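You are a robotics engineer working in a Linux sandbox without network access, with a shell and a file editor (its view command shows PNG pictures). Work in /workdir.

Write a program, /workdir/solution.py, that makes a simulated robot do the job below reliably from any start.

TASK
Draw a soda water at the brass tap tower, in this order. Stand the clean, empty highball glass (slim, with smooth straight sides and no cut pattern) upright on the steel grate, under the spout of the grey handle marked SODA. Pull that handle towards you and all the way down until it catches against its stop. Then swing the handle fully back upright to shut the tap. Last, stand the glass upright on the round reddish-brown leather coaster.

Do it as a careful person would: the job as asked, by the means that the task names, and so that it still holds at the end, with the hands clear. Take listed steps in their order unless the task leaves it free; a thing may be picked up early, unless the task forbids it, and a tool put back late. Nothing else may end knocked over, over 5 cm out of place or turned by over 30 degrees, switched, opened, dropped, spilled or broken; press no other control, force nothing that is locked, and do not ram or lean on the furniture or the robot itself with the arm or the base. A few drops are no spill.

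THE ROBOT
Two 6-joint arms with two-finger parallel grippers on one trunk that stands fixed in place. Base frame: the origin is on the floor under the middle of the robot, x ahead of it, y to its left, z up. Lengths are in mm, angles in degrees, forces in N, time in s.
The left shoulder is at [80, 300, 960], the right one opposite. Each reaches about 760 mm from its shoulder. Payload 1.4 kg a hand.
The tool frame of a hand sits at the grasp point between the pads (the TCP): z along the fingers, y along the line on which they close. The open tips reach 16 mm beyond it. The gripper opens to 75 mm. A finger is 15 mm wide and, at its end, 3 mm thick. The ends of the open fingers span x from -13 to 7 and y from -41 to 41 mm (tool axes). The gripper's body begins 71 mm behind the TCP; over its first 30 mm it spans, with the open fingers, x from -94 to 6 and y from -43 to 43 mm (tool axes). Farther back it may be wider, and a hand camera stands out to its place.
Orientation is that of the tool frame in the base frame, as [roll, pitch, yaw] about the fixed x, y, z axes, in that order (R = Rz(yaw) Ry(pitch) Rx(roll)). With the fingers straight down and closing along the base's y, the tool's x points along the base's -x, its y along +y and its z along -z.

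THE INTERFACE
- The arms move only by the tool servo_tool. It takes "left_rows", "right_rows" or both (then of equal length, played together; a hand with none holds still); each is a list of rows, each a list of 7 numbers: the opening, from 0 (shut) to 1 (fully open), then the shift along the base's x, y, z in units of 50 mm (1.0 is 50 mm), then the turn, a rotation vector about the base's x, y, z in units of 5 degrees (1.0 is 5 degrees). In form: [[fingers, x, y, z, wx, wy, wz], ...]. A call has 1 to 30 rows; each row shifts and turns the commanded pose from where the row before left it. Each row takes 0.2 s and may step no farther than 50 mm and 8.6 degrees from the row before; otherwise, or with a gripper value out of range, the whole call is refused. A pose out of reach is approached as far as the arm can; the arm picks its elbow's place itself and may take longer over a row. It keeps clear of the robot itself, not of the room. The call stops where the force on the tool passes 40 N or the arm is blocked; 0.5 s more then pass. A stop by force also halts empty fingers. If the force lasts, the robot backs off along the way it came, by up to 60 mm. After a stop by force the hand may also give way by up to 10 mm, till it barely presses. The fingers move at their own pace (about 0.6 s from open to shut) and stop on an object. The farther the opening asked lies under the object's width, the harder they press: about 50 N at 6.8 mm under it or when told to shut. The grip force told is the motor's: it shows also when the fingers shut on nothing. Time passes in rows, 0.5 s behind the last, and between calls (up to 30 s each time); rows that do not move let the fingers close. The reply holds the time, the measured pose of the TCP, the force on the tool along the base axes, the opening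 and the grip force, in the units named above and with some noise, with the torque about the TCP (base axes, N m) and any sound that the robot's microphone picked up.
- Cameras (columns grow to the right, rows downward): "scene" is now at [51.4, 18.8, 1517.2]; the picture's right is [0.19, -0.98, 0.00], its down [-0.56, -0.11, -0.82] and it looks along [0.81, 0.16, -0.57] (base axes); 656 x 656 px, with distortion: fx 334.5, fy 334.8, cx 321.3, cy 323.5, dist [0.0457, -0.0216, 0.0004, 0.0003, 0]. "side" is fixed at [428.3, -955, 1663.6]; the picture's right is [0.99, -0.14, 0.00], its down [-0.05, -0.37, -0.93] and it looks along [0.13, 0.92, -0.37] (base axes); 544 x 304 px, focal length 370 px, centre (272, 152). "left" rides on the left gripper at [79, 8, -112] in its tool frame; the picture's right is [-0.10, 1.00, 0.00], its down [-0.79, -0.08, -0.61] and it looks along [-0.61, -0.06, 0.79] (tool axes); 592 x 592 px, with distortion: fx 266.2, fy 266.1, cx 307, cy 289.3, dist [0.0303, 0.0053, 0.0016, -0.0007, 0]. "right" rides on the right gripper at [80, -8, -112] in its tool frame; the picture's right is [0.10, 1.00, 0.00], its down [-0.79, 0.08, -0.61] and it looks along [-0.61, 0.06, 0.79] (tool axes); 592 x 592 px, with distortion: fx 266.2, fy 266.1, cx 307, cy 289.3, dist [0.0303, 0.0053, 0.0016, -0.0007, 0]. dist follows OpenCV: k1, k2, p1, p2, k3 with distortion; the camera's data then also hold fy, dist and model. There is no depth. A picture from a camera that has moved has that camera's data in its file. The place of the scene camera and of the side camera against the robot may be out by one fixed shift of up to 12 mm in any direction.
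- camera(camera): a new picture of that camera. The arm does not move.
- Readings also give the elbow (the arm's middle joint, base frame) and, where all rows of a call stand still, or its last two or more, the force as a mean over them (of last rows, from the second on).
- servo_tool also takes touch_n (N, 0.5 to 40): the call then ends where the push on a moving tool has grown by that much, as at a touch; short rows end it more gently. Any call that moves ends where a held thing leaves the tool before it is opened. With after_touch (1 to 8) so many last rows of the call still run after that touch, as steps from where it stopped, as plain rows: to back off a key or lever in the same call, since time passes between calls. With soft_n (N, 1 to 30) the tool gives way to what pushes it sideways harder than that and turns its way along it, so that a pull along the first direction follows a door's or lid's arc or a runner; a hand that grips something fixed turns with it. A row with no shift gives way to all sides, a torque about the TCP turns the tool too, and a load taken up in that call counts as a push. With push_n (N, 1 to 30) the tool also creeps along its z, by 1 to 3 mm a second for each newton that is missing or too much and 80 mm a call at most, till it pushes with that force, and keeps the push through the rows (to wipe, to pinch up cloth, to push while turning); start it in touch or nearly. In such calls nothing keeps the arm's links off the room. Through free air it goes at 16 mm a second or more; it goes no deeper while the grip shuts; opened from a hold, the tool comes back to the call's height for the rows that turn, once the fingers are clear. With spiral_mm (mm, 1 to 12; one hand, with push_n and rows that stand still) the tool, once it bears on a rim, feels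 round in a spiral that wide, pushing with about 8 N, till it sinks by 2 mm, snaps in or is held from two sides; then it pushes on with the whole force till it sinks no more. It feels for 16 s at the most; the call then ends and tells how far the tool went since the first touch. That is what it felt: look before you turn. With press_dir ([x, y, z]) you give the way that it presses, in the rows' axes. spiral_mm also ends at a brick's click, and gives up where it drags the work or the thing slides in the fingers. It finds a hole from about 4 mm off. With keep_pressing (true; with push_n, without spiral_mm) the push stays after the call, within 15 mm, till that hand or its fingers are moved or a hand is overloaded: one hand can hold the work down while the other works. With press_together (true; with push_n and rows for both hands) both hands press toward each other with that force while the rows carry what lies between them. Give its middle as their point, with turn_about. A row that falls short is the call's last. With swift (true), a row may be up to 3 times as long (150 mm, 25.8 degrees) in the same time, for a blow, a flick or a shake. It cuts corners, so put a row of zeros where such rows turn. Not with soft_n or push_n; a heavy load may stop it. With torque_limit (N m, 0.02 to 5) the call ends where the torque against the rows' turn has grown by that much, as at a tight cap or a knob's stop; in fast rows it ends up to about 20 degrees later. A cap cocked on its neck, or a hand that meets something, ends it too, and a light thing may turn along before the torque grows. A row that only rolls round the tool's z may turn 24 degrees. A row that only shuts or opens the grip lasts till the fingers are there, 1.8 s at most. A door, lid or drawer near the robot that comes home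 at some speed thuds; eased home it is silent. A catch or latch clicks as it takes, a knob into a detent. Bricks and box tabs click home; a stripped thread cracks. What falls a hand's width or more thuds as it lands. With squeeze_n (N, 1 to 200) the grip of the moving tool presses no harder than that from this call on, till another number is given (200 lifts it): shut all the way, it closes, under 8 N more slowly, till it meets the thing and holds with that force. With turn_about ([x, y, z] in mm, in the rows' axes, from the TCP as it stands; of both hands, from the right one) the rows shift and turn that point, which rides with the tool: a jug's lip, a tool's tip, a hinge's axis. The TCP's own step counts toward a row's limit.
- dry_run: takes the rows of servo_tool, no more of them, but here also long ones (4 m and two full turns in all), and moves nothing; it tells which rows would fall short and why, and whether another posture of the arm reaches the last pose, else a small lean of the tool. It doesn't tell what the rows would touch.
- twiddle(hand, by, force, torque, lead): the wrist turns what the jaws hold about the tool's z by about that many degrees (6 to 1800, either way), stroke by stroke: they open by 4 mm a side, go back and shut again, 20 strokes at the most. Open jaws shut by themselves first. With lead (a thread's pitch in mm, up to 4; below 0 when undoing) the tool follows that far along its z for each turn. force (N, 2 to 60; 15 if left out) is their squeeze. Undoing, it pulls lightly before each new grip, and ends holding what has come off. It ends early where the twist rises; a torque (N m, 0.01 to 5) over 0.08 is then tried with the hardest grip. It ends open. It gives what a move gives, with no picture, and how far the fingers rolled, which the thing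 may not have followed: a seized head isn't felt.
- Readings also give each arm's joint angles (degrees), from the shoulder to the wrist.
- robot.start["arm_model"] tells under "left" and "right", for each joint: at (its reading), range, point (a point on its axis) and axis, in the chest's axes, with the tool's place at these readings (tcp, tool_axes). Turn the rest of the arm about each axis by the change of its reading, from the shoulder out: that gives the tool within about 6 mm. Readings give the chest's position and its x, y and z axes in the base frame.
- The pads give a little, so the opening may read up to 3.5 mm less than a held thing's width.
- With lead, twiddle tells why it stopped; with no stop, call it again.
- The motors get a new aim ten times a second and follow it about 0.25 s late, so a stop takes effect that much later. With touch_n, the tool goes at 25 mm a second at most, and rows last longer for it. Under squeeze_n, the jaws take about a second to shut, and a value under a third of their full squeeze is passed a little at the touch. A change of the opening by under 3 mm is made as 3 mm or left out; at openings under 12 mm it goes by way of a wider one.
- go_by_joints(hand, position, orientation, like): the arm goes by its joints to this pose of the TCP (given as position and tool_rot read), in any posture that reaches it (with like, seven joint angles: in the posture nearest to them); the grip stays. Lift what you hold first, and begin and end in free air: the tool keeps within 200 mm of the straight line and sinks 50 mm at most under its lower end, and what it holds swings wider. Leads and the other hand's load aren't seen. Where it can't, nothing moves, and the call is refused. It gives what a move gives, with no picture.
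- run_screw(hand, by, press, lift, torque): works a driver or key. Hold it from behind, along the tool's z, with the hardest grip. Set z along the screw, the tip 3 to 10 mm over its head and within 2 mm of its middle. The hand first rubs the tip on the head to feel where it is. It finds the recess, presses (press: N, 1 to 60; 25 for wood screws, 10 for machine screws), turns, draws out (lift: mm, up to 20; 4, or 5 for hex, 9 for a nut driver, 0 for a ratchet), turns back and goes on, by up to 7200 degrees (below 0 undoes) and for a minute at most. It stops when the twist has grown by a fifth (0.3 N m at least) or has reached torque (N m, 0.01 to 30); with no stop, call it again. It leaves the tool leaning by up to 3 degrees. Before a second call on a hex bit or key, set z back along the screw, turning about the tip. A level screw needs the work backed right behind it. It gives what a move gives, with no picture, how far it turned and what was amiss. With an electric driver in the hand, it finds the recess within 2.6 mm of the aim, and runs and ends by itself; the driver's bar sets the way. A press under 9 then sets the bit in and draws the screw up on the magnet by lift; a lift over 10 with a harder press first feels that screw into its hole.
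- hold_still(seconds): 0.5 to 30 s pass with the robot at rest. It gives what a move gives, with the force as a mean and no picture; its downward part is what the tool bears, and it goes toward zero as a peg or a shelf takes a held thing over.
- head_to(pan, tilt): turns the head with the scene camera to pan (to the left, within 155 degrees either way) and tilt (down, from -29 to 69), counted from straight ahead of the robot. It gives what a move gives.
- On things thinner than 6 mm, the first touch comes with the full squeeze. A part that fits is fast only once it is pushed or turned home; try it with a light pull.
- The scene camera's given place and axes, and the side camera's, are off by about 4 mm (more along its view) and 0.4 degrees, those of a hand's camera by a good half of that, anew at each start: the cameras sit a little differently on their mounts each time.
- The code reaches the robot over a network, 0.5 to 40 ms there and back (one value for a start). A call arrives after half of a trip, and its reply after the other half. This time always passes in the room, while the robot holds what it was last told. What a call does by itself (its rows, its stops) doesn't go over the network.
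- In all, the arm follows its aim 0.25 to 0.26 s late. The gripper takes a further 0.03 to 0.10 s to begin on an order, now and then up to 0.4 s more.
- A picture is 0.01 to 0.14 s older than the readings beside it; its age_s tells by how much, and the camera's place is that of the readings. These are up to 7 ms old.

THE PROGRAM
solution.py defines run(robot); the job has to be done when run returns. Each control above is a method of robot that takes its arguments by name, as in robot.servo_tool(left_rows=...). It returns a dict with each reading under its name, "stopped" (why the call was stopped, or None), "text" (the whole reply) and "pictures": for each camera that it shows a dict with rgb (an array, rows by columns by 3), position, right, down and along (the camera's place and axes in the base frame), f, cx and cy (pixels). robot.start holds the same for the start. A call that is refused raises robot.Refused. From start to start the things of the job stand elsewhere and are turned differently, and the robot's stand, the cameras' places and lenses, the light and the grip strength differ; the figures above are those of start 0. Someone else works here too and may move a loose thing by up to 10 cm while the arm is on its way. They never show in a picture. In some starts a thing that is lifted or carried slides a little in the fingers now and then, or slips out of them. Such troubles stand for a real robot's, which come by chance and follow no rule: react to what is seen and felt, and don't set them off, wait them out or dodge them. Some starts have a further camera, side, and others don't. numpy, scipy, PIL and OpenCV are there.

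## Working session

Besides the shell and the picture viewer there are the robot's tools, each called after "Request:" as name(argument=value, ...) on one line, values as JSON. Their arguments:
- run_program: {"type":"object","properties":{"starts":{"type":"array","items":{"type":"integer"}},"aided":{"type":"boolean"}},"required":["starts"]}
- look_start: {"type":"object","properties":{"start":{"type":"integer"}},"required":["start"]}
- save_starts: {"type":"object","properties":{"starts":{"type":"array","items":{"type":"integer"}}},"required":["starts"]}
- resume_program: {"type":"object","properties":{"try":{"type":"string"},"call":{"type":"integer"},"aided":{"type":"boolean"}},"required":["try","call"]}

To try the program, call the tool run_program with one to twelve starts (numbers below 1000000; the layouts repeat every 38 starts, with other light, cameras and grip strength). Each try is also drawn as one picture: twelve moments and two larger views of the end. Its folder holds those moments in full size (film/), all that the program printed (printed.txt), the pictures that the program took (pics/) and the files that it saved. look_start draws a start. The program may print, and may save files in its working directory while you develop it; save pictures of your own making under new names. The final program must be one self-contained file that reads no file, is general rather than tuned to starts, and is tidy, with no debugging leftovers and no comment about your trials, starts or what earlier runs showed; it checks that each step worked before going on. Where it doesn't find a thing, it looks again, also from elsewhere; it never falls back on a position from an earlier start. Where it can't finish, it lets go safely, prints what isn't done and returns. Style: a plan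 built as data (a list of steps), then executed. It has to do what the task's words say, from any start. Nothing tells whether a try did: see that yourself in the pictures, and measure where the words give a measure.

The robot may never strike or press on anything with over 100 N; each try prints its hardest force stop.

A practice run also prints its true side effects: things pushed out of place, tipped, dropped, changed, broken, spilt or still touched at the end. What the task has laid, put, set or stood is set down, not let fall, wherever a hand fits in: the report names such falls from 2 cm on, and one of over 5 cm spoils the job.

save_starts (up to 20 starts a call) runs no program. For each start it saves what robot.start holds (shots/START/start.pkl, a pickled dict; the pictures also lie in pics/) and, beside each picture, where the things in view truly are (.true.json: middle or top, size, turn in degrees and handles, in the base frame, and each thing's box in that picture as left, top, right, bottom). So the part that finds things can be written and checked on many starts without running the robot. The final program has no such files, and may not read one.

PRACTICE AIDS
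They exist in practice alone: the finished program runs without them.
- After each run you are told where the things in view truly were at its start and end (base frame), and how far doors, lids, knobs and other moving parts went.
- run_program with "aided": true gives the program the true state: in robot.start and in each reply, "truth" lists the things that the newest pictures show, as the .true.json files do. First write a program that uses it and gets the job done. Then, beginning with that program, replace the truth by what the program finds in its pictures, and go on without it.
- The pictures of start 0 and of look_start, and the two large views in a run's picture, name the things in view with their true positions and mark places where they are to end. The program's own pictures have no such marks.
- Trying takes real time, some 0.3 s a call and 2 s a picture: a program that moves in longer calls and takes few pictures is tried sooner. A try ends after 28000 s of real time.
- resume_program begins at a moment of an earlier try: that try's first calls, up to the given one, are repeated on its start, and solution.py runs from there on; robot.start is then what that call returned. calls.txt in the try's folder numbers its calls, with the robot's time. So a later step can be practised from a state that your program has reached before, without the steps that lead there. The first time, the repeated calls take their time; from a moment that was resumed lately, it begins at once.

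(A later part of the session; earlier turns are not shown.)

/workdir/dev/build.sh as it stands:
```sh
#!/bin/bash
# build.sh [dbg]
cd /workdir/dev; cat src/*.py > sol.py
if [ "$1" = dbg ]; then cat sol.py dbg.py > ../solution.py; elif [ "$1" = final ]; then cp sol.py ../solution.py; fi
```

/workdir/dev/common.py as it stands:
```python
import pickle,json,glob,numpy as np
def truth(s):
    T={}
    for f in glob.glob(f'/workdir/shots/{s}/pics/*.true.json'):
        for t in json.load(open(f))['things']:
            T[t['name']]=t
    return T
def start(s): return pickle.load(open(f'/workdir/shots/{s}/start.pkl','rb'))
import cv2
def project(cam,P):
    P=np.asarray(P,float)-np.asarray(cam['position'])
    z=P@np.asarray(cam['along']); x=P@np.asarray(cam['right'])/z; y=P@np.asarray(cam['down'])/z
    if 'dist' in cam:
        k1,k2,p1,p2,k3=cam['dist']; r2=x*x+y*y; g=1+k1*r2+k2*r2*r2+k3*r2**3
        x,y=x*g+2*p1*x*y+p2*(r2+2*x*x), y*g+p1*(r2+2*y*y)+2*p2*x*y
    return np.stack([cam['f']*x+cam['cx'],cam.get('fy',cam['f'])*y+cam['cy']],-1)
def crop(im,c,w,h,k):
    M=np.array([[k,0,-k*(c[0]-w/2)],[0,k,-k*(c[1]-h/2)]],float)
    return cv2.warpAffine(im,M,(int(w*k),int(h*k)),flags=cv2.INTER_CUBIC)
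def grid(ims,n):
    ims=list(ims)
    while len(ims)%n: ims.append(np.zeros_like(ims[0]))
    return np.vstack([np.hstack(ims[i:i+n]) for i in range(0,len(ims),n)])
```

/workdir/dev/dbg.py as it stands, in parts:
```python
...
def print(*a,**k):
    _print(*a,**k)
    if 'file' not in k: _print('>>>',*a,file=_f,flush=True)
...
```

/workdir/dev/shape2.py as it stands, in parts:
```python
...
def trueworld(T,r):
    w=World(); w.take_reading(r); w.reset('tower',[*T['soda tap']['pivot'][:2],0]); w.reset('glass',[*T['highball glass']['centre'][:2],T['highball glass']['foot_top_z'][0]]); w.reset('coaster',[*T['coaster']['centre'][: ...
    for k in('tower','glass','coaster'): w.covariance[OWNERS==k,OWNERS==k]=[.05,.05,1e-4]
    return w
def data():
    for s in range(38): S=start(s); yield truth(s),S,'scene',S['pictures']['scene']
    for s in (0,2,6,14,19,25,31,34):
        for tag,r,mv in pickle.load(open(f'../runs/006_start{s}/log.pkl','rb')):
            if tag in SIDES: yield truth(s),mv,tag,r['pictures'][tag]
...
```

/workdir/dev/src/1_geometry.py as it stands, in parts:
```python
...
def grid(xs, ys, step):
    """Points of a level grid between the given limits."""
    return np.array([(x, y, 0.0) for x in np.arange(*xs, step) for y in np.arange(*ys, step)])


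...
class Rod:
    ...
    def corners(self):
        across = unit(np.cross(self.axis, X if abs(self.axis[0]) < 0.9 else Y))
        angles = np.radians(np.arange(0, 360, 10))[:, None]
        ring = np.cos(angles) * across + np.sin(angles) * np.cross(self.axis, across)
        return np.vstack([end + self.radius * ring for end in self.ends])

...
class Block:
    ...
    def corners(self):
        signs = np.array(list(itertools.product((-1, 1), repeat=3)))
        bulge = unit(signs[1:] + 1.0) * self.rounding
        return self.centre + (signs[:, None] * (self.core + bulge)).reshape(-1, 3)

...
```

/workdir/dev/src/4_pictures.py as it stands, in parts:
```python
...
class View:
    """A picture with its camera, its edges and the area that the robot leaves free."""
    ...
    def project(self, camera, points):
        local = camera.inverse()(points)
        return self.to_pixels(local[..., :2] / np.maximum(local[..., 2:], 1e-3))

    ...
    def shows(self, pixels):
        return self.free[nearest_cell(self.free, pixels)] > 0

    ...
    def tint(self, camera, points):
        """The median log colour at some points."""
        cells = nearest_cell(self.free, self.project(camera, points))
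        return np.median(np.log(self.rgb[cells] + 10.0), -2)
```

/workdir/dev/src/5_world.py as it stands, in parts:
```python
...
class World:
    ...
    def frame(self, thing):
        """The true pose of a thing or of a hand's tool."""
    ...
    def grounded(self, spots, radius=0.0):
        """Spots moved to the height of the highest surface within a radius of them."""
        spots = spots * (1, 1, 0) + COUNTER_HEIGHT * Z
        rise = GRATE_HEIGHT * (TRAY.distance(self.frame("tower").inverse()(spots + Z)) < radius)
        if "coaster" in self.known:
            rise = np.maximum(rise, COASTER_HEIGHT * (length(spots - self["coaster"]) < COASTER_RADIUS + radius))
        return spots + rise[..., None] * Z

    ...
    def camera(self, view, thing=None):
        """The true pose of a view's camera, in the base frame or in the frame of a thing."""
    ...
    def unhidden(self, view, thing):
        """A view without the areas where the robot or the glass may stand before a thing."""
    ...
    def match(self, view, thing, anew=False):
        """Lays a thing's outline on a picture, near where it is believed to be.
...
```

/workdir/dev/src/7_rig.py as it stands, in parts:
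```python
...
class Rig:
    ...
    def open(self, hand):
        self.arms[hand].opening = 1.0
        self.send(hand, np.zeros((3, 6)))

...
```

View /workdir/runs/010_start8/film.png

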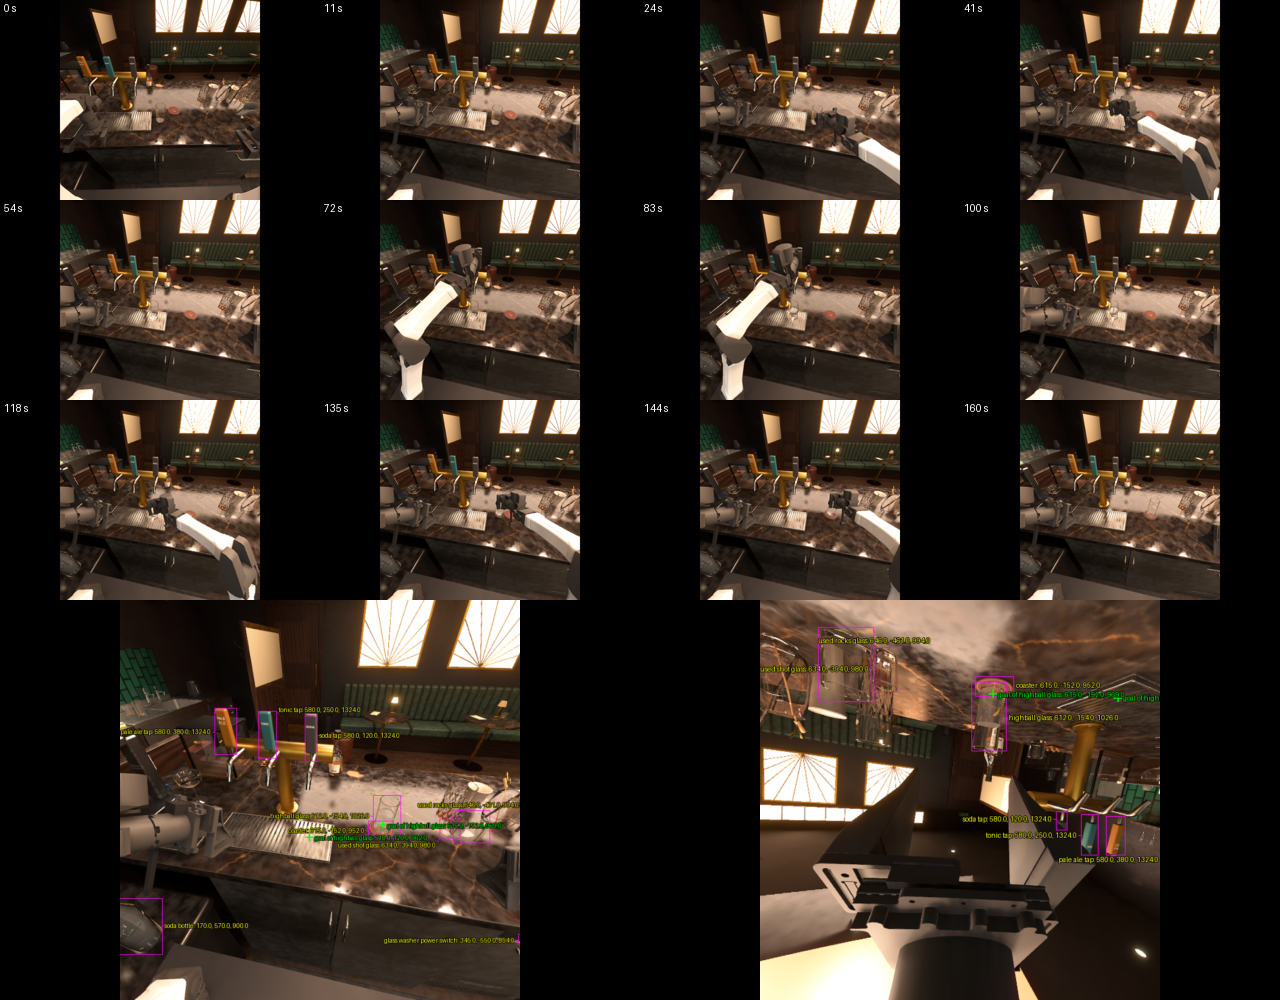

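```bash
cd /workdir && grep -v "  try " runs/010_start8/log.txt | cut -c1-190; ls runs/010_start8 runs/010_start8/pics | head -70; cat dev/show.py dev/ov.py
```

```text
#1 PIC left |G [515.0, -34.0] z950.0 t0 |C [615.0, -152.0] |tap 0.0 [580.0, 120.0]
     left 0.41 s1.0 [ 1.6  3.6 -3.3]
#2 4.0 l n15 at [ 310.  302. 1173.] err [ 0.2  1.6 -1.5] 0.4 q3 99 F[0. 0. 1.] w75.0
#3 PIC right
     right 0.46 s1.0 [0.4 0.9 0.2]
#4 7.9 r n15 at [ 309. -299. 1174.] err [-0.9  1.1 -0.9] 0.4 q3 99 F[ 1. -2.  2.] w75.0
#6 PIC scene
     FIND tower 0.32 [579.4 123.4   0.3]
== stand_glass_on grate
#7 PIC scene
     tower 0.38 s1.0 [579.5 123.3   0.3] e [-0.1  0.4  5.5 -0.2 -0.2  0. ]
#8 PIC left
     tower 0.40 s0.7 [580.4 123.1   0.2] e [ 6.4 -0.7  1.8  1.4  3.2 -3.6]
#9 PIC right
     tower 0.29 s0.7 [581.2 122.7   0.2] e [ 0.9  1.8 -1.8  0.6 -0.1 -3.3]
     FIND glass 0.31 [514.7 -32.1 950.1]
     FIND coaster 0.41 [ 615.1 -149.3  950. ]
== pick right (17, 0, 8, 0, 100) [514.8 -32.1 950.2] 31 1.5
#10 18.5 r n18 at [ 410.  -93. 1072.] err [0.5 1.5 2.1] 0.5 q3 128 F[-1. -0.  3.] w75.0
#11 19.4 r n1 at [ 411.  -97. 1067.] err [ 1.1 -3.3 -3.1] 0.9 q3 128 F[2. 3. 2.] w75.0
#12 PIC right
     tower 0.36 s0.6 [581.6 122.3   0.3] e [ 2.1  4.3  1.   0.6  0.4 -3.8]
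     glass 0.37 s1.0 [512.7 -32.5 950.1]
#13 20.5 r n1 at [ 408.  -94. 1070.] err [ 0.   0.5 -0.1] 0.4 q3 128 F[3. 2. 2.] w75.0
#14 22.5 r n7 at [ 462.  -62. 1048.] err [-1.8 -0.3 -2.3] 0.1 q3 122 F[-4. -2. -1.] w75.0
#15 PIC right
     tower 0.36 s0.5 [581.4 122.5   0.3] e [ 2.3  3.3  0.8  0.8  0.6 -4. ]
     glass 0.35 s1.0 [512.4 -31.5 950.1]
#16 23.6 r n1 at [ 464.  -59. 1053.] err [0.8 1.  2.5] 0.5 q3 120 F[-6. -2. -3.] w75.0
#17 24.3 r n1 at [ 464.  -60. 1051.] err [0.5 0.3 1.3] 0.3 q3 121 F[-3. -2. -0.] w75.0
#18 26.2 r n7 at [ 518.  -27. 1050.] err [-1.6  0.2 -0.3] 0.3 q3 106 F[-7. -4. -2.] w75.0
#19 PIC right
     tower 0.32 s0.4 [581.4 122.7   0.4] e [ 1.8  2.9  1.3  1.   0.5 -4. ]
     glass 0.29 s0.6 [513.3 -31.5 950. ]
#20 27.4 r n1 at [ 522.  -28. 1050.] err [ 1.4 -0.3  0.3] 0.2 q3 106 F[-6. -2. -3.] w75.0
#21 29.1 r close at [ 521.8  -28.  1050.8] F[-4. -2. -0.] w61.5
#22 30.7 r n5 at [ 521.  -28. 1058.] err [-0.9  0.1 -8.6] 1.4 q3 103 F[ 1. -0. -6.] w61.5 glass [510.8 -33.8 957.7]
== carry grate [510.9 122.3 962. ] 43 1.5
#23 PIC right |G [514.0, -35.0] z955.0 t2
     tower 0.35 s0.3 [581.5 122.8   0.4] e [ 4.3  3.3  2.   0.7  1.  -3.8]
     glass 0.33 s0.6 mid [513.2 -32.3] z 958.5 t 4.8 grip [14.   1.   6.9  0.1 97.7]
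#24 32.3 r n3 at [ 522.  -29. 1078.] err [ 1.3 -0.3  2.2] 0.4 q3 104 F[ 1.  0. -4.] w61.5 glass [516.2 -33.  980.2]
#25 33.0 r n1 at [ 521.  -29. 1076.] err [ 0.5 -0.3  0. ] 0.3 q3 105 F[ 4.  2. -1.] w61.5 glass [515.4 -31.9 978. ]
#26 35.4 r n9 at [ 517.   59. 1081.] err [-1.2 -1.8  4.9] 0.7 q3 92 F[-4. -5. -4.] w61.5 glass [511.9  55.2 982.9]
#27 PIC right |G [514.0, 51.0] z977.0 t4
     tower 0.26 s0.2 [581.7 123.1   0.4] e [ 4.1  3.8  2.2  0.5  1.1 -3.9]
     glass 0.31 s0.6 mid [511.9  55.6] z 983.5 t 0.3 grip [13.7  1.   6.1 -0.  97.4]
#28 36.5 r n1 at [ 517.   60. 1078.] err [-0.2  0.1  2.6] 0.2 q3 92 F[-1. -1. -1.] w61.5 glass [512.5  56.1 980.6]
#29 37.3 r n1 at [ 518.   60. 1076.] err [0.6 0.  0.9] 0.3 q3 93 F[1. 1. 0.] w61.5 glass [513.7  56.2 978.8]
#30 39.2 r n7 at [ 515.  127. 1073.] err [-0.8  0.9 -2.1] 0.4 q3 80 F[-6. -4. -6.] w61.5 glass [509.9 123.6 975.9]
#31 PIC right |G [512.0, 120.0] z968.0 t3
     tower 0.35 s0.2 [581.4 122.9   0.3] e [ 5.9  3.4  2.2  0.5  1.1 -4. ]
     glass 0.31 s0.6 mid [509.9 123. ] z 974.6 t 0.2 grip [13.5  0.9  5.9 -0.1 96.8]
#32 40.3 r n1 at [ 516.  127. 1070.] err [0.3 0.6 3.1] 0.2 q3 80 F[2. 1. 0.] w61.5 glass [512.  123.2 973.1]
#33 41.0 r n1 at [ 517.  126. 1066.] err [ 0.7 -0.9 -1. ] 0.3 q3 80 F[2. 1. 1.] w61.5 glass [511.9 121.3 969. ]
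#34 PIC right |G [514.0, 119.0] z963.0 t3
     tower 0.39 s0.1 [581.3 122.9   0.3] e [ 6.3  3.8  1.9  0.2  1.  -4.1]
     glass 0.33 s0.6 mid [511.8 121.8] z 969.0 t 0.0 grip [13.6  0.8  5.7 -0.1 96.6]
#35 42.4 r n2 at [ 515.  128. 1064.] err [-0.3  1.3  4. ] 0.8 q3 82 F[-2. -2. -1.] w61.5 glass [512.  124.7 967. ]
== set_down right
#36 44.9 r relax at [ 515.9  126.5 1063. ] F[-0. -0. -1.] w61.5 glass [512.6 123.3 966.4]
#37 46.2 r open at [ 515.6  126.9 1063.1] F[-2.  0. -2.] w75.0
#38 49.3 r n13 at [ 424.   39. 1084.] err [2.7 1.  0.7] 0.2 q3 113 F[3. 4. 1.] w75.0
#39 54.5 r n23 at [ 305. -297. 1171.] err [-3.  -0.1  2.9] 0.6 q3 98 F[-0.  0. -3.] w75.0
#40 PIC scene |G [515.0, 124.0] z962.0 t0
     tower 0.39 s0.9 [581.2 122.9   0.3] e [ 1.4  0.   5.8 -0.3 -0.2 -0. ]
#41 PIC left
     tower 0.40 s0.7 [581.3 122.9   0.3] e [ 6.3 -1.4  2.6  1.3  3.2 -3.6]
#42 PIC right
     tower 0.32 s0.6 [580.5 122.4   0.3] e [ 3.3  5.   0.1  0.5 -0.5 -3.4]
     FIND glass 0.25 [513.2 125.5 962.1]
     FIND coaster 0.39 [ 613.8 -149.   950. ]
== take_handle
#44 65.1 l n31 at [ 452.  120. 1379.] err [-0.2 -1.4  2.3] 0.7 q3 76 F[-1.  3. -2.] w75.0
#45 PIC left
     tower 0.41 s0.1 [580.7 120.5   0.1] e [ 7.5  1.2  3.5  1.3  3.7 -2.6]
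     handle 0.36 s0.8 [0.5]
#46 67.2 l n6 at [ 514.  118. 1359.] err [-0.9  0.5  1.6] 0.4 q3 71 F[-5.  1. -5.] w75.0
#47 PIC left
     tower 0.49 s0.1 [577.9 118.1  -0.2] e [11.8 -0.8  6.1  1.6  3.2 -0.8]
     handle 0.43 s1.0 [-0.1]
#48 69.5 l n7 at [ 579.  121. 1357.] err [ 0.2  0.6 -0. ] 0.3 q3 50 F[-7.  4. -8.] w75.0
#49 72.3 l close at [ 580.   121.2 1356. ] F[ 1. -2.  1.] w31.8
#50 PIC scene
     tower 0.40 s0.6 [576.7 120.   -0.1] e [-3.5  0.4  5.8 -0.2 -0.2 -0.4]
#51 PIC right
     tower 0.33 s0.5 [576.7 119.9  -0.1] e [ 6.4  6.7 -5.8  0.9 -0.5 -3.2]
     FIND glass 0.25 [509.8 123.8 962. ]
== open_tap
#52 76.4 l n7 at [ 507.  119. 1336.] err [ 4.8 -1.9  8.3] 2.8 q3 81 F[ 8. -1.  4.] w31.8 ang 38.2
#53 77.3 l n2 at [ 500.  119. 1332.] err [-1.2 -1.5  4. ] 1.5 q3 81 F[ 7. -2.  1.] w31.8 ang 42.1
#54 78.1 l n1 at [ 500.  119. 1331.] err [ 1.6 -1.6  6.2] 1.6 q3 82 F[ 9. -0.  4.] w31.8 ang 42.2
#55 78.9 l n1 at [ 500.  120. 1331.] err [ 1.8 -1.5  6.2] 1.7 q3 82 F[11. -1.  5.] w31.8 ang 42.4
== shut_tap
#57 82.0 l n8 at [ 565.  122. 1353.] err [-20.6   1.3  -2.2] 2.9 q3 49 F[-7.  1. -0.] w31.8 ang 7.8
#58 83.2 l n3 at [ 584.  122. 1354.] err [-2.2  1.  -2. ] 1.1 q3 47 F[-13.   5.  -0.] w31.8 ang -1.9
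#59 83.9 l n1 at [ 584.  122. 1354.] err [-5.3  0.7 -1.5] 1.5 q3 45 F[-16.   3.  -1.] w31.8 ang -2.1
#60 84.6 l n1 at [ 585.  122. 1353.] err [-5.3  0.8 -1.9] 1.5 q3 45 F[-18.   2.   0.] w31.8 ang -2.4
#61 85.9 l relax at [ 582.4  121.1 1355.3] F[-3.  1.  1.] w31.8 ang -1.2
#62 87.4 l open at [ 584.6  120.6 1351.5] F[ 1. -2.  2.] w74.8 ang -2.5
#63 89.4 l n7 at [ 524.  120. 1348.] err [ 4.2  0.2 -3.6] 0.9 q3 65 F[ 6. -3.  7.] w74.8
#64 PIC left
     tower 0.46 s0.2 [576.5 119.6  -0.1] e [17.5  0.3  6.8  0.5  2.5  0.5]
     handle 0.43 s1.0 [-1.4]
#65 PIC right
     tower 0.31 s0.5 [576.5 119.5  -0.1] e [ 6.7  7.1 -6.   1.  -0.5 -3.2]
     handle 0.00 s0.0 [-1.4]
#66 PIC scene
     tower 0.38 s0.5 [576.5 119.5  -0.1] e [-3.7  0.1  5.7 -0.2 -0.2 -0.4]
     handle 0.00 s0.0 [-1.4]
#67 93.7 l n13 at [ 398.  115. 1370.] err [-0.8  0.2  3.5] 0.8 q3 79 F[ 3. -1.  3.] w74.8
#69 102.0 l n36 at [ 303.  301. 1154.] err [-4.2 -0.5 -2.6] 0.7 q3 99 F[ 0. -1. -2.] w74.8
== stand_glass_on coaster
#70 PIC scene
     tower 0.38 s0.9 [576.5 119.5  -0.1] e [-3.7  0.1  5.8 -0.2 -0.2 -0.4]
#71 PIC left
     tower 0.39 s0.7 [574.  117.4  -0.4] e [ 9.7 -3.9 -0.3  2.2  2.9 -3. ]
#72 PIC right
     tower 0.31 s0.6 [574.  117.4  -0.4] e [  9.    7.6 -10.2   1.2  -0.5  -3. ]
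     FIND glass 0.23 [507.1 121.5 962. ]
     FIND coaster 0.39 [ 604.2 -154.3  950. ]
== pick right (17, 0, 8, 0, 100) [507.2 121.5 962. ] 43 1.54
#73 110.5 r n23 at [ 417.   38. 1082.] err [-1.1  0.6 -0.5] 0.7 q3 105 F[2. 3. 3.] w75.0
#74 111.2 r n1 at [ 419.   38. 1081.] err [ 0.4  0.  -1. ] 0.2 q3 105 F[-2. -1.  2.] w75.0
#75 PIC right
     tower 0.41 s0.6 [575.2 116.7  -0.3] e [ 5.5  7.2 -5.4  0.8  0.6 -3.7]
     glass 0.29 s1.0 [505.7 119.2 962. ]
#76 112.4 r n1 at [ 419.   36. 1079.] err [ 1.8  0.7 -3.1] 0.7 q3 108 F[6. 5. 2.] w75.0
#77 113.1 r n1 at [ 416.   35. 1083.] err [-1.  -0.4  1.2] 0.2 q3 109 F[5. 4. 2.] w75.0
#78 115.1 r n7 at [ 463.   78. 1064.] err [-0.8 -2.   1.6] 0.3 q3 97 F[-5. -4. -1.] w75.0
#79 PIC right
     tower 0.38 s0.5 [575.3 116.9  -0.3] e [ 5.8  4.5 -5.1  1.   0.8 -3.7]
     glass 0.26 s1.0 [506.1 120.2 962. ]
#80 116.2 r n1 at [ 466.   81. 1062.] err [ 1.2 -0.4 -0. ] 0.3 q3 96 F[-7. -6. -4.] w75.0
#81 118.2 r n7 at [ 511.  127. 1065.] err [-0.5  1.7  3.3] 0.4 q3 75 F[-8. -9. -3.] w75.0
#82 PIC right
     tower 0.38 s0.2 [575.3 117.   -0.3] e [ 7.   3.7 -4.8  1.2  0.9 -3.7]
     glass 0.21 s0.6 [504.3 119.6 961.9]
#83 119.4 r n1 at [ 512.  126. 1062.] err [ 1.6  0.6 -0.3] 0.1 q3 75 F[7. 5. 2.] w75.0
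#84 120.9 r close at [ 511.4  125.9 1061.1] F[ 1. -0. -1.] w61.5
#85 122.5 r n5 at [ 510.  123. 1070.] err [-1.  -2.8 -7.5] 1.4 q3 72 F[-6. -5. -9.] w61.5 glass [501.5 115.  970.8]
== carry coaster [ 604.2 -154.3  954. ] 15 1.58
#86 PIC right |G [513.0, 120.0] z967.0 t2
     tower 0.38 s0.1 [575.3 117.1  -0.2] e [11.2  5.7 -4.8  0.7  1.  -4.2]
     glass 0.29 s0.6 mid [500.8 115.5] z 966.8 t 2.9 grip [15.6 -0.3  9.3  1.  99.7]
#87 PIC scene
     tower 0.37 s0.8 [575.3 117.1  -0.2] e [-5.2 -1.1  5.7 -0.2 -0.2 -0.5]
     FIND coaster 0.26 [827.   83.2 950. ]
#88 124.8 r n2 at [ 512.  129. 1082.] err [-1.   0.1  4.1] 0.2 q3 71 F[-7. -7. -7.] w61.5 glass [506.4 121.9 982.1]
#89 125.5 r n1 at [ 513.  129. 1083.] err [-0.1  0.2  4.9] 0.6 q3 71 F[ 4.  4. -1.] w61.5 glass [507.9 122.6 982.8]
#90 126.2 r n1 at [ 513.  129. 1076.] err [-0.6  0.3 -2.2] 0.2 q3 72 F[ 2.  1. -4.] w61.5 glass [506.4 121.7 975.9]
#91 128.8 r n10 at [ 550.   37. 1066.] err [  3.1   1.6 -11.9] 1.2 q3 83 F[ 7.  6. -3.] w61.5 glass [541.1  29.9 966.4]
#92 PIC right |G [553.0, 35.0] z969.0 t0
     tower 0.33 s0.2 [575.5 117.8  -0.2] e [10.7  3.6 -3.2  0.7  0.9 -3.9]
     glass 0.31 s0.6 mid [545.1  30.5] z 965.4 t 0.2 grip [ 16.4  -0.2   9.1   1.2 100.5]
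#93 PIC scene
     tower 0.37 s0.9 [575.5 117.8  -0.2] e [-5.  -0.4  5.7 -0.3 -0.2 -0.5]
     FIND coaster 0.19 [664.  247.4 950. ]
#94 131.1 r n2 at [ 546.   36. 1075.] err [-0.1  0.4 -3.6] 0.4 q3 82 F[ 2.  1. -7.] w61.5 glass [538.9  29.7 974.5]
#95 131.8 r n1 at [ 546.   36. 1078.] err [-0.1  0.4 -0.7] 0.1 q3 82 F[ 1.  0. -9.] w61.5 glass [539.4  30.  977.3]
#96 134.3 r n10 at [ 580.  -60. 1074.] err [ 0.3 -2.3  3.9] 0.5 q3 89 F[ 2.  0. -7.] w61.5 glass [572.9 -65.3 973.8]
#97 PIC right |G [580.0, -62.0] z979.0 t1
     tower 0.32 s0.4 [575.8 118.2  -0.2] e [ 9.7  2.  -3.2  0.4  0.3 -4. ]
     glass 0.37 s0.6 mid [572.9 -66.3] z 974.8 t 0.4 grip [ 15.8  -0.3   9.4   1.  100.4]
#98 PIC scene
     tower 0.38 s0.9 [575.8 118.2  -0.2] e [-4.7 -0.1  5.8 -0.3 -0.2 -0.5]
     FIND coaster 0.20 [665.3 247.  950. ]
#99 136.3 r n1 at [ 581.  -57. 1077.] err [0.5 0.4 7. ] 0.9 q3 89 F[ 4.  1. -2.] w61.5 glass [573.7 -61.  976.8]
#100 137.0 r n1 at [ 580.  -58. 1073.] err [-0.3 -0.5  2.3] 0.3 q3 90 F[ 2.  1. -2.] w61.5 glass [572.  -62.7 972.2]
#101 137.7 r n1 at [ 579.  -57. 1070.] err [-1.3  0.2 -0.3] 0.4 q3 90 F[ 2.  1. -2.] w61.5 glass [570.5 -62.  969.7]
#102 140.2 r n10 at [ 612. -151. 1066.] err [-0.5 -0.1 -4.6] 0.6 q3 90 F[-3. -2. -6.] w61.8 glass [ 602.9 -155.1  965.5]
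#103 PIC right |G [613.0, -152.0] z965.0 t5
     tower 0.38 s0.1 [575.9 118.3  -0.2] e [ 8.9  1.7 -3.6  0.4  0.2 -3.7]
     glass 0.36 s0.7 mid [ 609.7 -152.8] z 967.1 t 3.4 grip [19.5 -0.   4.6  0.5 99.4]
#104 PIC scene
     tower 0.38 s0.9 [575.9 118.2  -0.2] e [-4.6 -0.1  5.8 -0.3 -0.2 -0.5]
     FIND coaster 0.32 [ 608.1 -153.6  950. ]
#105 142.7 r n2 at [ 612. -151. 1069.] err [-0.7  0.9  7.6] 1.2 q3 87 F[-7. -2. -6.] w61.8 glass [ 609.5 -151.9  969.4]
#106 143.4 r n1 at [ 612. -152. 1061.] err [ 0.1 -0.4  0.1] 0.2 q3 87 F[ 1.  1. -4.] w61.8 glass [ 607.9 -153.8  962.1]
#107 PIC right |G [612.0, -153.0] z963.0 t1
     tower 0.38 s0.1 [575.9 118.3  -0.2] e [ 8.7  1.7 -3.4  0.5  0.2 -3.6]
     glass 0.36 s0.7 mid [ 609.1 -153.4] z 962.8 t 0.3 grip [19.4  0.1  3.6  0.2 98.8]
#108 PIC scene
     tower 0.38 s0.9 [575.9 118.3  -0.2] e [-4.6 -0.   5.8 -0.3 -0.2 -0.5]
     FIND coaster 0.32 [ 608.  -153.8  950. ]
#109 145.8 r n2 at [ 612. -153. 1054.] err [ 0.6 -0.5  0.6] 0.4 q3 88 F[ 8.  3. -2.] w61.8 glass [ 608.3 -154.8  955.6]
== set_down right
#110 148.3 r relax at [ 610.9 -151.6 1050.3] F[0. 1. 1.] w61.8 glass [ 606.4 -153.4  951.5]
#111 150.9 r relax at [ 610.7 -151.2 1050.5] F[1. 1. 1.] w61.8 glass [ 606.2 -153.   951.7]
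#112 152.2 r open at [ 610.8 -151.6 1050.5] F[1. 0. 1.] w74.8
#113 155.3 r n13 at [ 487. -185. 1068.] err [ 1.5 -0.  -2.9] 0.3 q3 116 F[6. 2. 3.] w74.8
#114 159.0 r n16 at [ 299. -300. 1170.] err [-3.7  0.6  1.2] 0.3 q3 98 F[-1.  1. -2.] w74.8
#115 PIC scene |G [612.0, -154.0] z954.0 t0
     tower 0.38 s0.9 [575.9 118.3  -0.2] e [-4.6 -0.   5.8 -0.3 -0.2 -0.5]
#116 PIC left
     tower 0.39 s0.8 [575.8 118.2  -0.2] e [ 8.7 -4.1  0.4  2.   3.  -3.2]
#117 PIC right
     tower 0.30 s0.7 [575.6 118.   -0.2] e [ 6.3  2.8 -6.   0.6 -0.2 -3.2]
     FIND glass 0.27 [ 603.5 -157.   954.1]
     FIND coaster 0.30 [ 608.  -154.4  950. ]
>>> The soda water stands on the coaster.
cpu 33
runs/010_start8:
calls.txt
film
film.png
log.txt
pics
printed.txt
solution.py
views.pkl

runs/010_start8/pics:
000_left.json
000_left.png
000_right.json
000_right.png
000_scene.json
000_scene.png
000_side.json
000_side.png
001_left.json
001_left.png
003_right.json
003_right.png
007_scene.json
007_scene.png
008_scene.json
008_scene.png
009_left.json
009_left.png
010_right.json
010_right.png
014_right.json
014_right.png
017_right.json
017_right.png
022_right.json
022_right.png
027_right.json
027_right.png
032_right.json
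032_right.png
036_right.json
036_right.png
040_right.json
040_right.png
048_scene.json
048_scene.png
049_left.json
049_left.png
050_right.json
050_right.png
054_left.json
054_left.png
056_left.json
056_left.png
060_scene.json
060_scene.png
061_right.json
061_right.png
077_left.json
077_left.png
078_right.json
078_right.png
079_scene.json
079_scene.png
084_scene.json
084_scene.png
085_left.json
085_left.png
086_right.json
import sys,glob,cv2,numpy as np
from common import grid
d=glob.glob(f'/workdir/runs/{sys.argv[1]}*')[0]; n=int(sys.argv[2]); sz=int(sys.argv[3]); o=[]
for k in sys.argv[4:]:
    for f in sorted(glob.glob(f'{d}/pics/{int(k):03d}_*.png') if k.isdigit() else glob.glob(f'{d}/pics/*_{k}.png')):
        im=cv2.imread(f)
        if 'left' in f or 'right' in f: im=im[::-1,::-1]
        im=cv2.resize(im,(sz,sz),interpolation=cv2.INTER_AREA); cv2.putText(im,f.split('/')[-1][:-4],(3,15),0,.5,(0,255,0)); o.append(im)
cv2.imwrite('/workdir/dev/m.png',grid(o,n))
import cv2,numpy as np
def overlay(w,v,box,k,things=('tower','handle','glass','coaster'),gamma=.7):
    x0,y0,x1,y1=box
    im=(255*(v.rgb[y0:y1,x0:x1,::-1]/255.)**gamma).astype(np.uint8); im=cv2.resize(im,None,fx=k,fy=k,interpolation=cv2.INTER_CUBIC if k>=1 else cv2.INTER_AREA)
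    for t in things:
        if t not in w.known and t not in ('left','right'): continue
        c=w.camera(v,t); o=w.outline(t,c.at); px=v.project(c,o.points); sh=w.unhidden(v,t).shows(px)
        for p in px[sh]: cv2.circle(im,tuple(int(x) for x in np.rint(((p-[x0,y0]+.5)*k-.5)*16)),20,{'glass':(0,255,0),'coaster':(255,255,0)}.get(t,(255,0,255)),-1,cv2.LINE_AA,4)
    return im
```

```bash
cd /workdir && ls runs/010_start8/pics/*.png | tail -22 | xargs -n1 basename | tr '\n' ' '; cd dev && python3 -c "
import cv2,glob,numpy as np
f=sorted(glob.glob('../runs/010_start8/pics/*_right.png'))
f=[x for x in f if int(x.split('/')[-1][:3])>86]
o=[cv2.imread(x)[::-1,::-1][150:592,100:500] for x in f[:3]]
s=cv2.imread(sorted(glob.glob('../runs/010_start8/pics/*_scene.png'))[-1])[300:410,390:490]
o.append(cv2.resize(s,(400,442),interpolation=cv2.INTER_CUBIC))
cv2.imwrite('m.png',np.hstack(o))"
```

```text
077_left.png 078_right.png 079_scene.png 084_scene.png 085_left.png 086_right.png 090_right.png 094_right.png 098_right.png 102_right.png 103_scene.png 108_right.png 109_scene.png 113_right.png 114_scene.png 119_right.png 120_scene.png 123_right.png 124_scene.png 132_scene.png 133_left.png 134_right.png 
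```

View /workdir/dev/m.png

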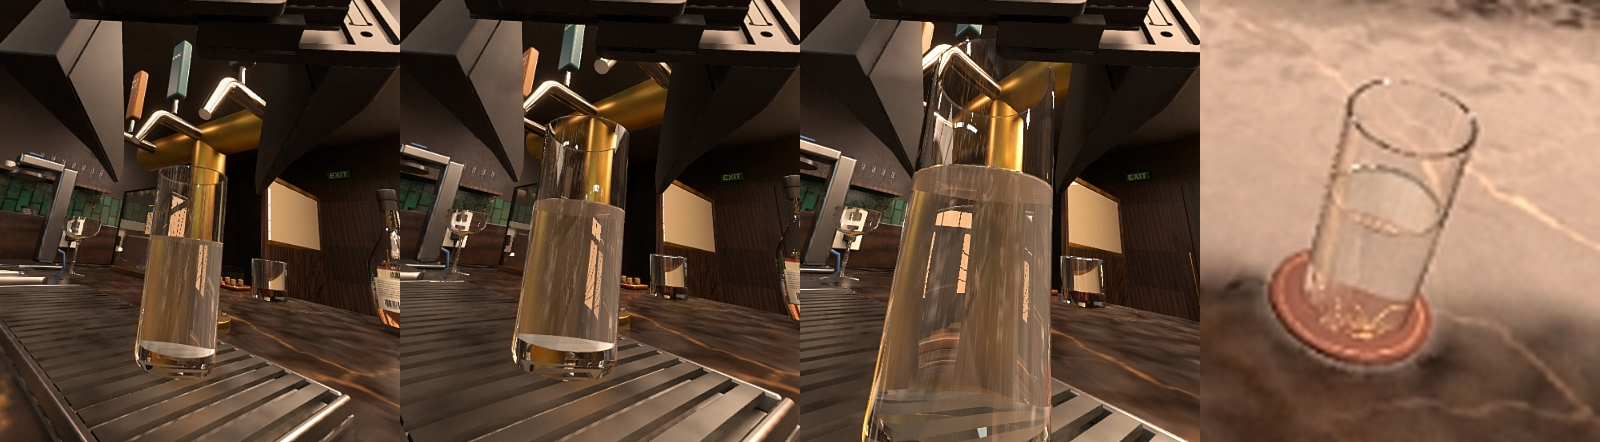

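```bash
cd /workdir/dev && cat common.py && sed -n 1,40p shape2.py && cat t_plan.py && python3 -c "
import pickle
s=pickle.load(open('../shots/0/start.pkl','rb'))
for j in s['arm_model']['right']['joints'] if 'joints' in s['arm_model']['right'] else s['arm_model']['right'].items(): print(j)"
```

```text
import pickle,json,glob,numpy as np
def truth(s):
    T={}
    for f in glob.glob(f'/workdir/shots/{s}/pics/*.true.json'):
        for t in json.load(open(f))['things']:
            T[t['name']]=t
    return T
def start(s): return pickle.load(open(f'/workdir/shots/{s}/start.pkl','rb'))
import cv2
def project(cam,P):
    P=np.asarray(P,float)-np.asarray(cam['position'])
    z=P@np.asarray(cam['along']); x=P@np.asarray(cam['right'])/z; y=P@np.asarray(cam['down'])/z
    if 'dist' in cam:
        k1,k2,p1,p2,k3=cam['dist']; r2=x*x+y*y; g=1+k1*r2+k2*r2*r2+k3*r2**3
        x,y=x*g+2*p1*x*y+p2*(r2+2*x*x), y*g+p1*(r2+2*y*y)+2*p2*x*y
    return np.stack([cam['f']*x+cam['cx'],cam.get('fy',cam['f'])*y+cam['cy']],-1)
def crop(im,c,w,h,k):
    M=np.array([[k,0,-k*(c[0]-w/2)],[0,k,-k*(c[1]-h/2)]],float)
    return cv2.warpAffine(im,M,(int(w*k),int(h*k)),flags=cv2.INTER_CUBIC)
def grid(ims,n):
    ims=list(ims)
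    while len(ims)%n: ims.append(np.zeros_like(ims[0]))
    return np.vstack([np.hstack(ims[i:i+n]) for i in range(0,len(ims),n)])
from common import truth,start,pickle,grid as mont
import sol,sys
from sol import *
from ov import overlay
np.set_printoptions(precision=1,suppress=True,linewidth=200)
P=dict(hx=11,hy=16,hh=55,hz=82,hr=6,bx=90,bz=279,br=31.5,bh=190,cr=28.4,fr=47,fh=10,tx0=-160,tx1=10,tw=220,sr=8,sz=280,sb=-38,sx=-69,st=224,gf=29.6,gr=32.5,gw=1,gh=145,gb=29.6,gz=1,kr=45,k0=1,k1=3.5)
def setp(P):
    g=lambda k:P[k]
    sol.handle_on=lambda p:Block(p+g('hz')*Z,(g('hx'),g('hy'),g('hh')),g('hr'))
    sol.TOWER=[Block(((g('tx0')+g('tx1'))/2,130,11.8),((g('tx1')-g('tx0'))/2,g('tw'),.2)),Rod((g('bx'),130-g('bh'),g('bz')),(g('bx'),130+g('bh'),g('bz')),g('br')),Rod((g('bx'),130,0),(g('bx'),130,279),g('cr')),Rod((g('bx'),130,0),(g('bx'),130,g('fh')),g('fr'))]+[r for y in TAP_OFFSETS for r in (Rod((65,y,g('sz')),(g('sb'),y,g('sz')),g('sr')),Rod((g('sb'),y,g('sz')),(g('sx'),y,g('st')),g('sr')))]
    def go(eye):
        half, heights = np.linspace(-0.92, 0.92, 18), np.linspace(6, 141, 30)
        radii = np.interp(heights, (0, 145), (g('gf'), g('gr')))
        return round_outline(eye, 31, [(half + b, g('gr')-g('gw'), g('gh')) for b in (0, 2)]+[(s, radii, heights) for s in (1, 3)]+[(half, g('gb'), g('gz'))])
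    sol.glass_outline=go
    sol.coaster_outline=lambda eye:round_outline(eye,45,[(np.linspace(.05,.95,11)+s,g('kr'),g(h)) for s,h in enumerate(('k0','k1','k1','k0'))])
def trueworld(T,r):
    w=World(); w.take_reading(r); w.reset('tower',[*T['soda tap']['pivot'][:2],0]); w.reset('glass',[*T['highball glass']['centre'][:2],T['highball glass']['foot_top_z'][0]]); w.reset('coaster',[*T['coaster']['centre'][:2],950])
    for k in('tower','glass','coaster'): w.covariance[OWNERS==k,OWNERS==k]=[.05,.05,1e-4]
    return w
def data():
    for s in range(38): S=start(s); yield truth(s),S,'scene',S['pictures']['scene']
    for s in (0,2,6,14,19,25,31,34):
        for tag,r,mv in pickle.load(open(f'../runs/006_start{s}/log.pkl','rb')):
            if tag in SIDES: yield truth(s),mv,tag,r['pictures'][tag]
def resid(w,v,t):
    c=w.camera(v,t); o=w.outline(t,c.at); sh=w.unhidden(v,t).shows(v.project(c,o.points)); o=Outline(*(x[sh] for x in o))
    if sh.sum()<5: return None
    px,lay,n,_,ac=v.slopes(c,np.zeros(6),o); st=np.arange(-5,5.1,.5); L=px[:,None]+n[:,None]*st[:,None]
    pr=map_coordinates(v.edges,np.broadcast_arrays(lay[:,None],L[...,1],L[...,0]),order=1); pk=np.argmax(pr*np.exp(-(st/1.8)**2/8),1); ms=pr**3*(abs(st-st[pk,None])<=1.5)+1e-9; miss=ms@st/ms.sum(1)
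    wt=(pr[np.arange(len(pk)),pk]/(1+(miss/1.8)**2/2))**2
    return c,px,n,ac,miss,wt
if __name__=='__main__':
  W={}; keys=list(P); P0=dict(P)
  for it in range(4):
    A=np.eye(len(P))*.3; b=np.array([P0[k]-P[k] for k in keys])*.3; R=[]
    for i,(T,r,name,pic) in enumerate(data()):
        setp(P); v=View(name,pic); w=trueworld(T,r)
        if i in W: w.mean[OWNERS==name]=W[i]; w.covariance[OWNERS==name,OWNERS==name]=np.array([3,3,3,.4,.4,.4])**2
        rr=[]
from shape2 import *
import time
for s in range(int(sys.argv[1]),38,2):
    T=truth(s); w=trueworld(T,start(s)); w.known|={'handle'}; o=[]; t0=time.time()
    for place in('grate','coaster'):
        for k in range(3):
            l=next_leg(w,w.place(place))
            if l.cost==np.inf: o.append('NONE'); w.reset('glass',w.place(place)); break
            tw=lambda x:round(x.yaw-bearing(x.foot-arm_root(x.hand)))
            o.append(f"{l.start.hand[0]}{GRIPS.index(l.start.grip)}({tw(l.start)},{tw(l.end)}) {l.cost:.1f}"); w.reset('glass',l.end.foot)
            if length(l.end.foot-w.place(place))<1: break
            o.append(f"via {(l.end.foot-w.frame('tower').at)[:2]}")
        o.append('|')
    h,g=handle_grasp(w)
    print(s,w['tower'][:2],T['highball glass']['centre'][:2],w['coaster'][:2],*o,h,g and (g.at[2],round(np.degrees(np.arcsin(g.axes[2,2])))),round(time.time()-t0))
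('at', [-36.2, 1.34, 0.0, 90.84, 87.62, 90.48, -35.86])
('range', [[-148.0, 173.0], [-88.0, 118.0], [0.0, 0.0], [2.0, 175.0], [-88.0, 88.0], [2.0, 178.0], [-118.0, 118.0]])
('point', [[60.0, -300.0, -40.9], [76.2, -311.8, 0.0], [76.2, -311.8, 0.0], [81.1, -315.4, 263.9], [280.5, -461.4, 314.6], [312.6, -484.9, 240.7], [280.6, -461.9, 205.3]])
('axis', [[0.0, 0.0, 1.0], [0.5907, 0.8069, 0.0], [0.0, 0.0, 0.0], [0.5907, 0.8069, 0.0], [0.5907, 0.8069, 0.0], [-0.8069, 0.5907, -0.0035], [-0.0021, -0.0089, -1.0]])
('slides', [False, False, False, False, False, False, False])
('tcp', [236.4, -462.8, 74.4])
('tool_axes', [[-1.0, 0.006, 0.002], [0.006, 0.9999, -0.0089], [-0.0021, -0.0089, -1.0]])
```

```bash
cd /workdir/dev && ./build.sh && cat > t_col.py <<'E'
from shape2 import *
np.set_printoptions(precision=2)
R=[];ims=[]
disc=np.vstack([Rod((0,0,4),(0,0,5),r).corners()[:36] for r in (20,30,38)])
ring=np.vstack([Rod((0,0,0),(0,0,5),r).corners()[:36] for r in (56,66)])
for i,(T,r,name,pic) in enumerate(data()):
    if i%2!=int(sys.argv[1]): continue
    v=View(name,pic); w=trueworld(T,r); m=w.match(v,'tower')
    if m.rating<.19: continue
    w=m.world; m=w.match(v,'coaster')
    if m.in_sight<.5: continue
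    w=m.world; c=w.camera(v,'coaster'); a=v.tint(c,disc); b=v.tint(c,ring)
    cam=w.camera(v); pts=w.grounded(w.frame('tower')(grid((-200,260),(-450,-100),12))); pts=pts[w.unhidden(v,'coaster').shows(v.project(cam,pts))]
    g=v.tint(cam,pts)
    print(i,name,f'{m.rating:.2f} s{m.in_sight:.1f}','disc',-np.diff(a),'ring',-np.diff(b),'counter',-np.diff(g), 'd', round(-np.diff(a)[0]+np.diff(b)[0],2))
E
for k in 0 1; do OMP_NUM_THREADS=1 python3 t_col.py $k > o$k & done; wait; sort -n o0 o1 | awk 'NR<=36 || NR%3==0'
```

```text
0 scene 0.48 s1.0 disc [0.57 0.22] ring [0.18 0.13] counter [0.3  0.23] d 0.39
2 scene 0.37 s1.0 disc [0.56 0.23] ring [0.33 0.27] counter [0.22 0.15] d 0.23
3 scene 0.41 s1.0 disc [0.58 0.21] ring [0.18 0.1 ] counter [0.18 0.1 ] d 0.41
4 scene 0.38 s1.0 disc [0.55 0.26] ring [0.17 0.17] counter [0.3  0.23] d 0.39
5 scene 0.44 s1.0 disc [0.55 0.23] ring [0.15 0.13] counter [0.39 0.19] d 0.4
6 scene 0.44 s0.8 disc [0.62 0.25] ring [0.16 0.13] counter [0.3 0.3] d 0.46
7 scene 0.44 s1.0 disc [0.6  0.23] ring [0.21 0.15] counter [0.32 0.24] d 0.39
8 scene 0.42 s1.0 disc [0.57 0.24] ring [0.25 0.18] counter [0.42 0.24] d 0.32
10 scene 0.37 s1.0 disc [0.59 0.24] ring [0.19 0.13] counter [0.35 0.22] d 0.4
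11 scene 0.43 s0.5 disc [0.57 0.22] ring [0.34 0.32] counter [0.15 0.08] d 0.24
12 scene 0.32 s1.0 disc [0.44 0.17] ring [0.2  0.15] counter [0.18 0.14] d 0.23
14 scene 0.50 s1.0 disc [0.44 0.15] ring [0.08 0.07] counter [0.15 0.09] d 0.36
15 scene 0.42 s1.0 disc [0.61 0.24] ring [0.27 0.17] counter [0.26 0.19] d 0.34
16 scene 0.51 s1.0 disc [0.53 0.24] ring [0.3  0.22] counter [0.38 0.23] d 0.23
17 scene 0.43 s0.8 disc [0.61 0.28] ring [0.22 0.2 ] counter [0.34 0.23] d 0.39
18 scene 0.39 s1.0 disc [0.55 0.25] ring [0.28 0.27] counter [0.16 0.12] d 0.27
19 scene 0.41 s1.0 disc [0.52 0.22] ring [0.12 0.09] counter [0.3 0.2] d 0.4
20 scene 0.50 s1.0 disc [0.5  0.25] ring [0.18 0.16] counter [0.41 0.23] d 0.33
21 scene 0.46 s1.0 disc [0.55 0.24] ring [0.15 0.14] counter [0.38 0.24] d 0.4
22 scene 0.43 s0.8 disc [0.54 0.19] ring [0.18 0.14] counter [0.2  0.12] d 0.36
23 scene 0.38 s1.0 disc [0.56 0.23] ring [0.32 0.27] counter [0.3  0.24] d 0.24
24 scene 0.40 s1.0 disc [0.59 0.23] ring [0.23 0.15] counter [0.23 0.16] d 0.36
25 scene 0.33 s1.0 disc [0.44 0.19] ring [0.14 0.14] counter [0.29 0.18] d 0.3
26 scene 0.48 s1.0 disc [0.63 0.25] ring [0.21 0.13] counter [0.25 0.14] d 0.42
27 scene 0.32 s1.0 disc [0.56 0.24] ring [0.29 0.23] counter [0.29 0.22] d 0.27
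28 scene 0.46 s1.0 disc [0.53 0.21] ring [0.12 0.09] counter [0.15 0.08] d 0.42
29 scene 0.40 s1.0 disc [0.64 0.25] ring [0.26 0.16] counter [0.37 0.24] d 0.37
30 scene 0.46 s1.0 disc [0.58 0.24] ring [0.23 0.18] counter [0.31 0.23] d 0.34
31 scene 0.50 s1.0 disc [0.68 0.24] ring [0.36 0.26] counter [0.4  0.23] d 0.32
32 scene 0.46 s1.0 disc [0.55 0.21] ring [0.13 0.09] counter [0.32 0.21] d 0.42
33 scene 0.46 s0.6 disc [0.56 0.23] ring [0.15 0.12] counter [0.29 0.22] d 0.4
34 scene 0.48 s1.0 disc [0.55 0.18] ring [0.15 0.13] counter [0.36 0.19] d 0.39
35 scene 0.37 s1.0 disc [0.63 0.26] ring [0.32 0.27] counter [0.42 0.21] d 0.3
36 scene 0.46 s1.0 disc [0.59 0.29] ring [0.21 0.18] counter [0.44 0.24] d 0.37
37 scene 0.43 s1.0 disc [0.52 0.26] ring [0.14 0.12] counter [0.28 0.17] d 0.38
44 right 0.43 s0.6 disc [0.58 0.25] ring [0.33 0.23] counter [0.32 0.22] d 0.26
47 left 0.35 s0.6 disc [0.45 0.21] ring [0.4  0.34] counter [0.36 0.31] d 0.06
52 right 0.43 s1.0 disc [0.42 0.2 ] ring [0.39 0.29] counter [0.32 0.28] d 0.03
65 right 0.46 s0.5 disc [0.47 0.24] ring [0.39 0.27] counter [0.4  0.35] d 0.08
70 right 0.40 s1.0 disc [0.62 0.27] ring [0.38 0.26] counter [0.35 0.25] d 0.24
73 left 0.32 s1.0 disc [0.39 0.2 ] ring [0.31 0.26] counter [0.35 0.34] d 0.07
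78 right 0.43 s0.7 disc [0.32 0.15] ring [0.24 0.24] counter [0.25 0.25] d 0.08
83 right 0.44 s0.6 disc [0.43 0.18] ring [0.24 0.17] counter [0.21 0.2 ] d 0.19
86 left 0.32 s1.0 disc [0.32 0.14] ring [0.38 0.33] counter [0.27 0.26] d -0.06
91 right 0.47 s1.0 disc [0.38 0.19] ring [0.26 0.22] counter [0.29 0.31] d 0.11
96 right 0.48 s0.6 disc [0.57 0.25] ring [0.25 0.24] counter [0.27 0.21] d 0.32
99 left 0.42 s1.0 disc [0.37 0.15] ring [0.38 0.25] counter [0.31 0.29] d -0.01
124 left 0.33 s0.7 disc [0.61 0.23] ring [0.38 0.26] counter [0.34 0.31] d 0.24
137 left 0.42 s1.0 disc [0.42 0.2 ] ring [0.39 0.33] counter [0.35 0.3 ] d 0.03
```

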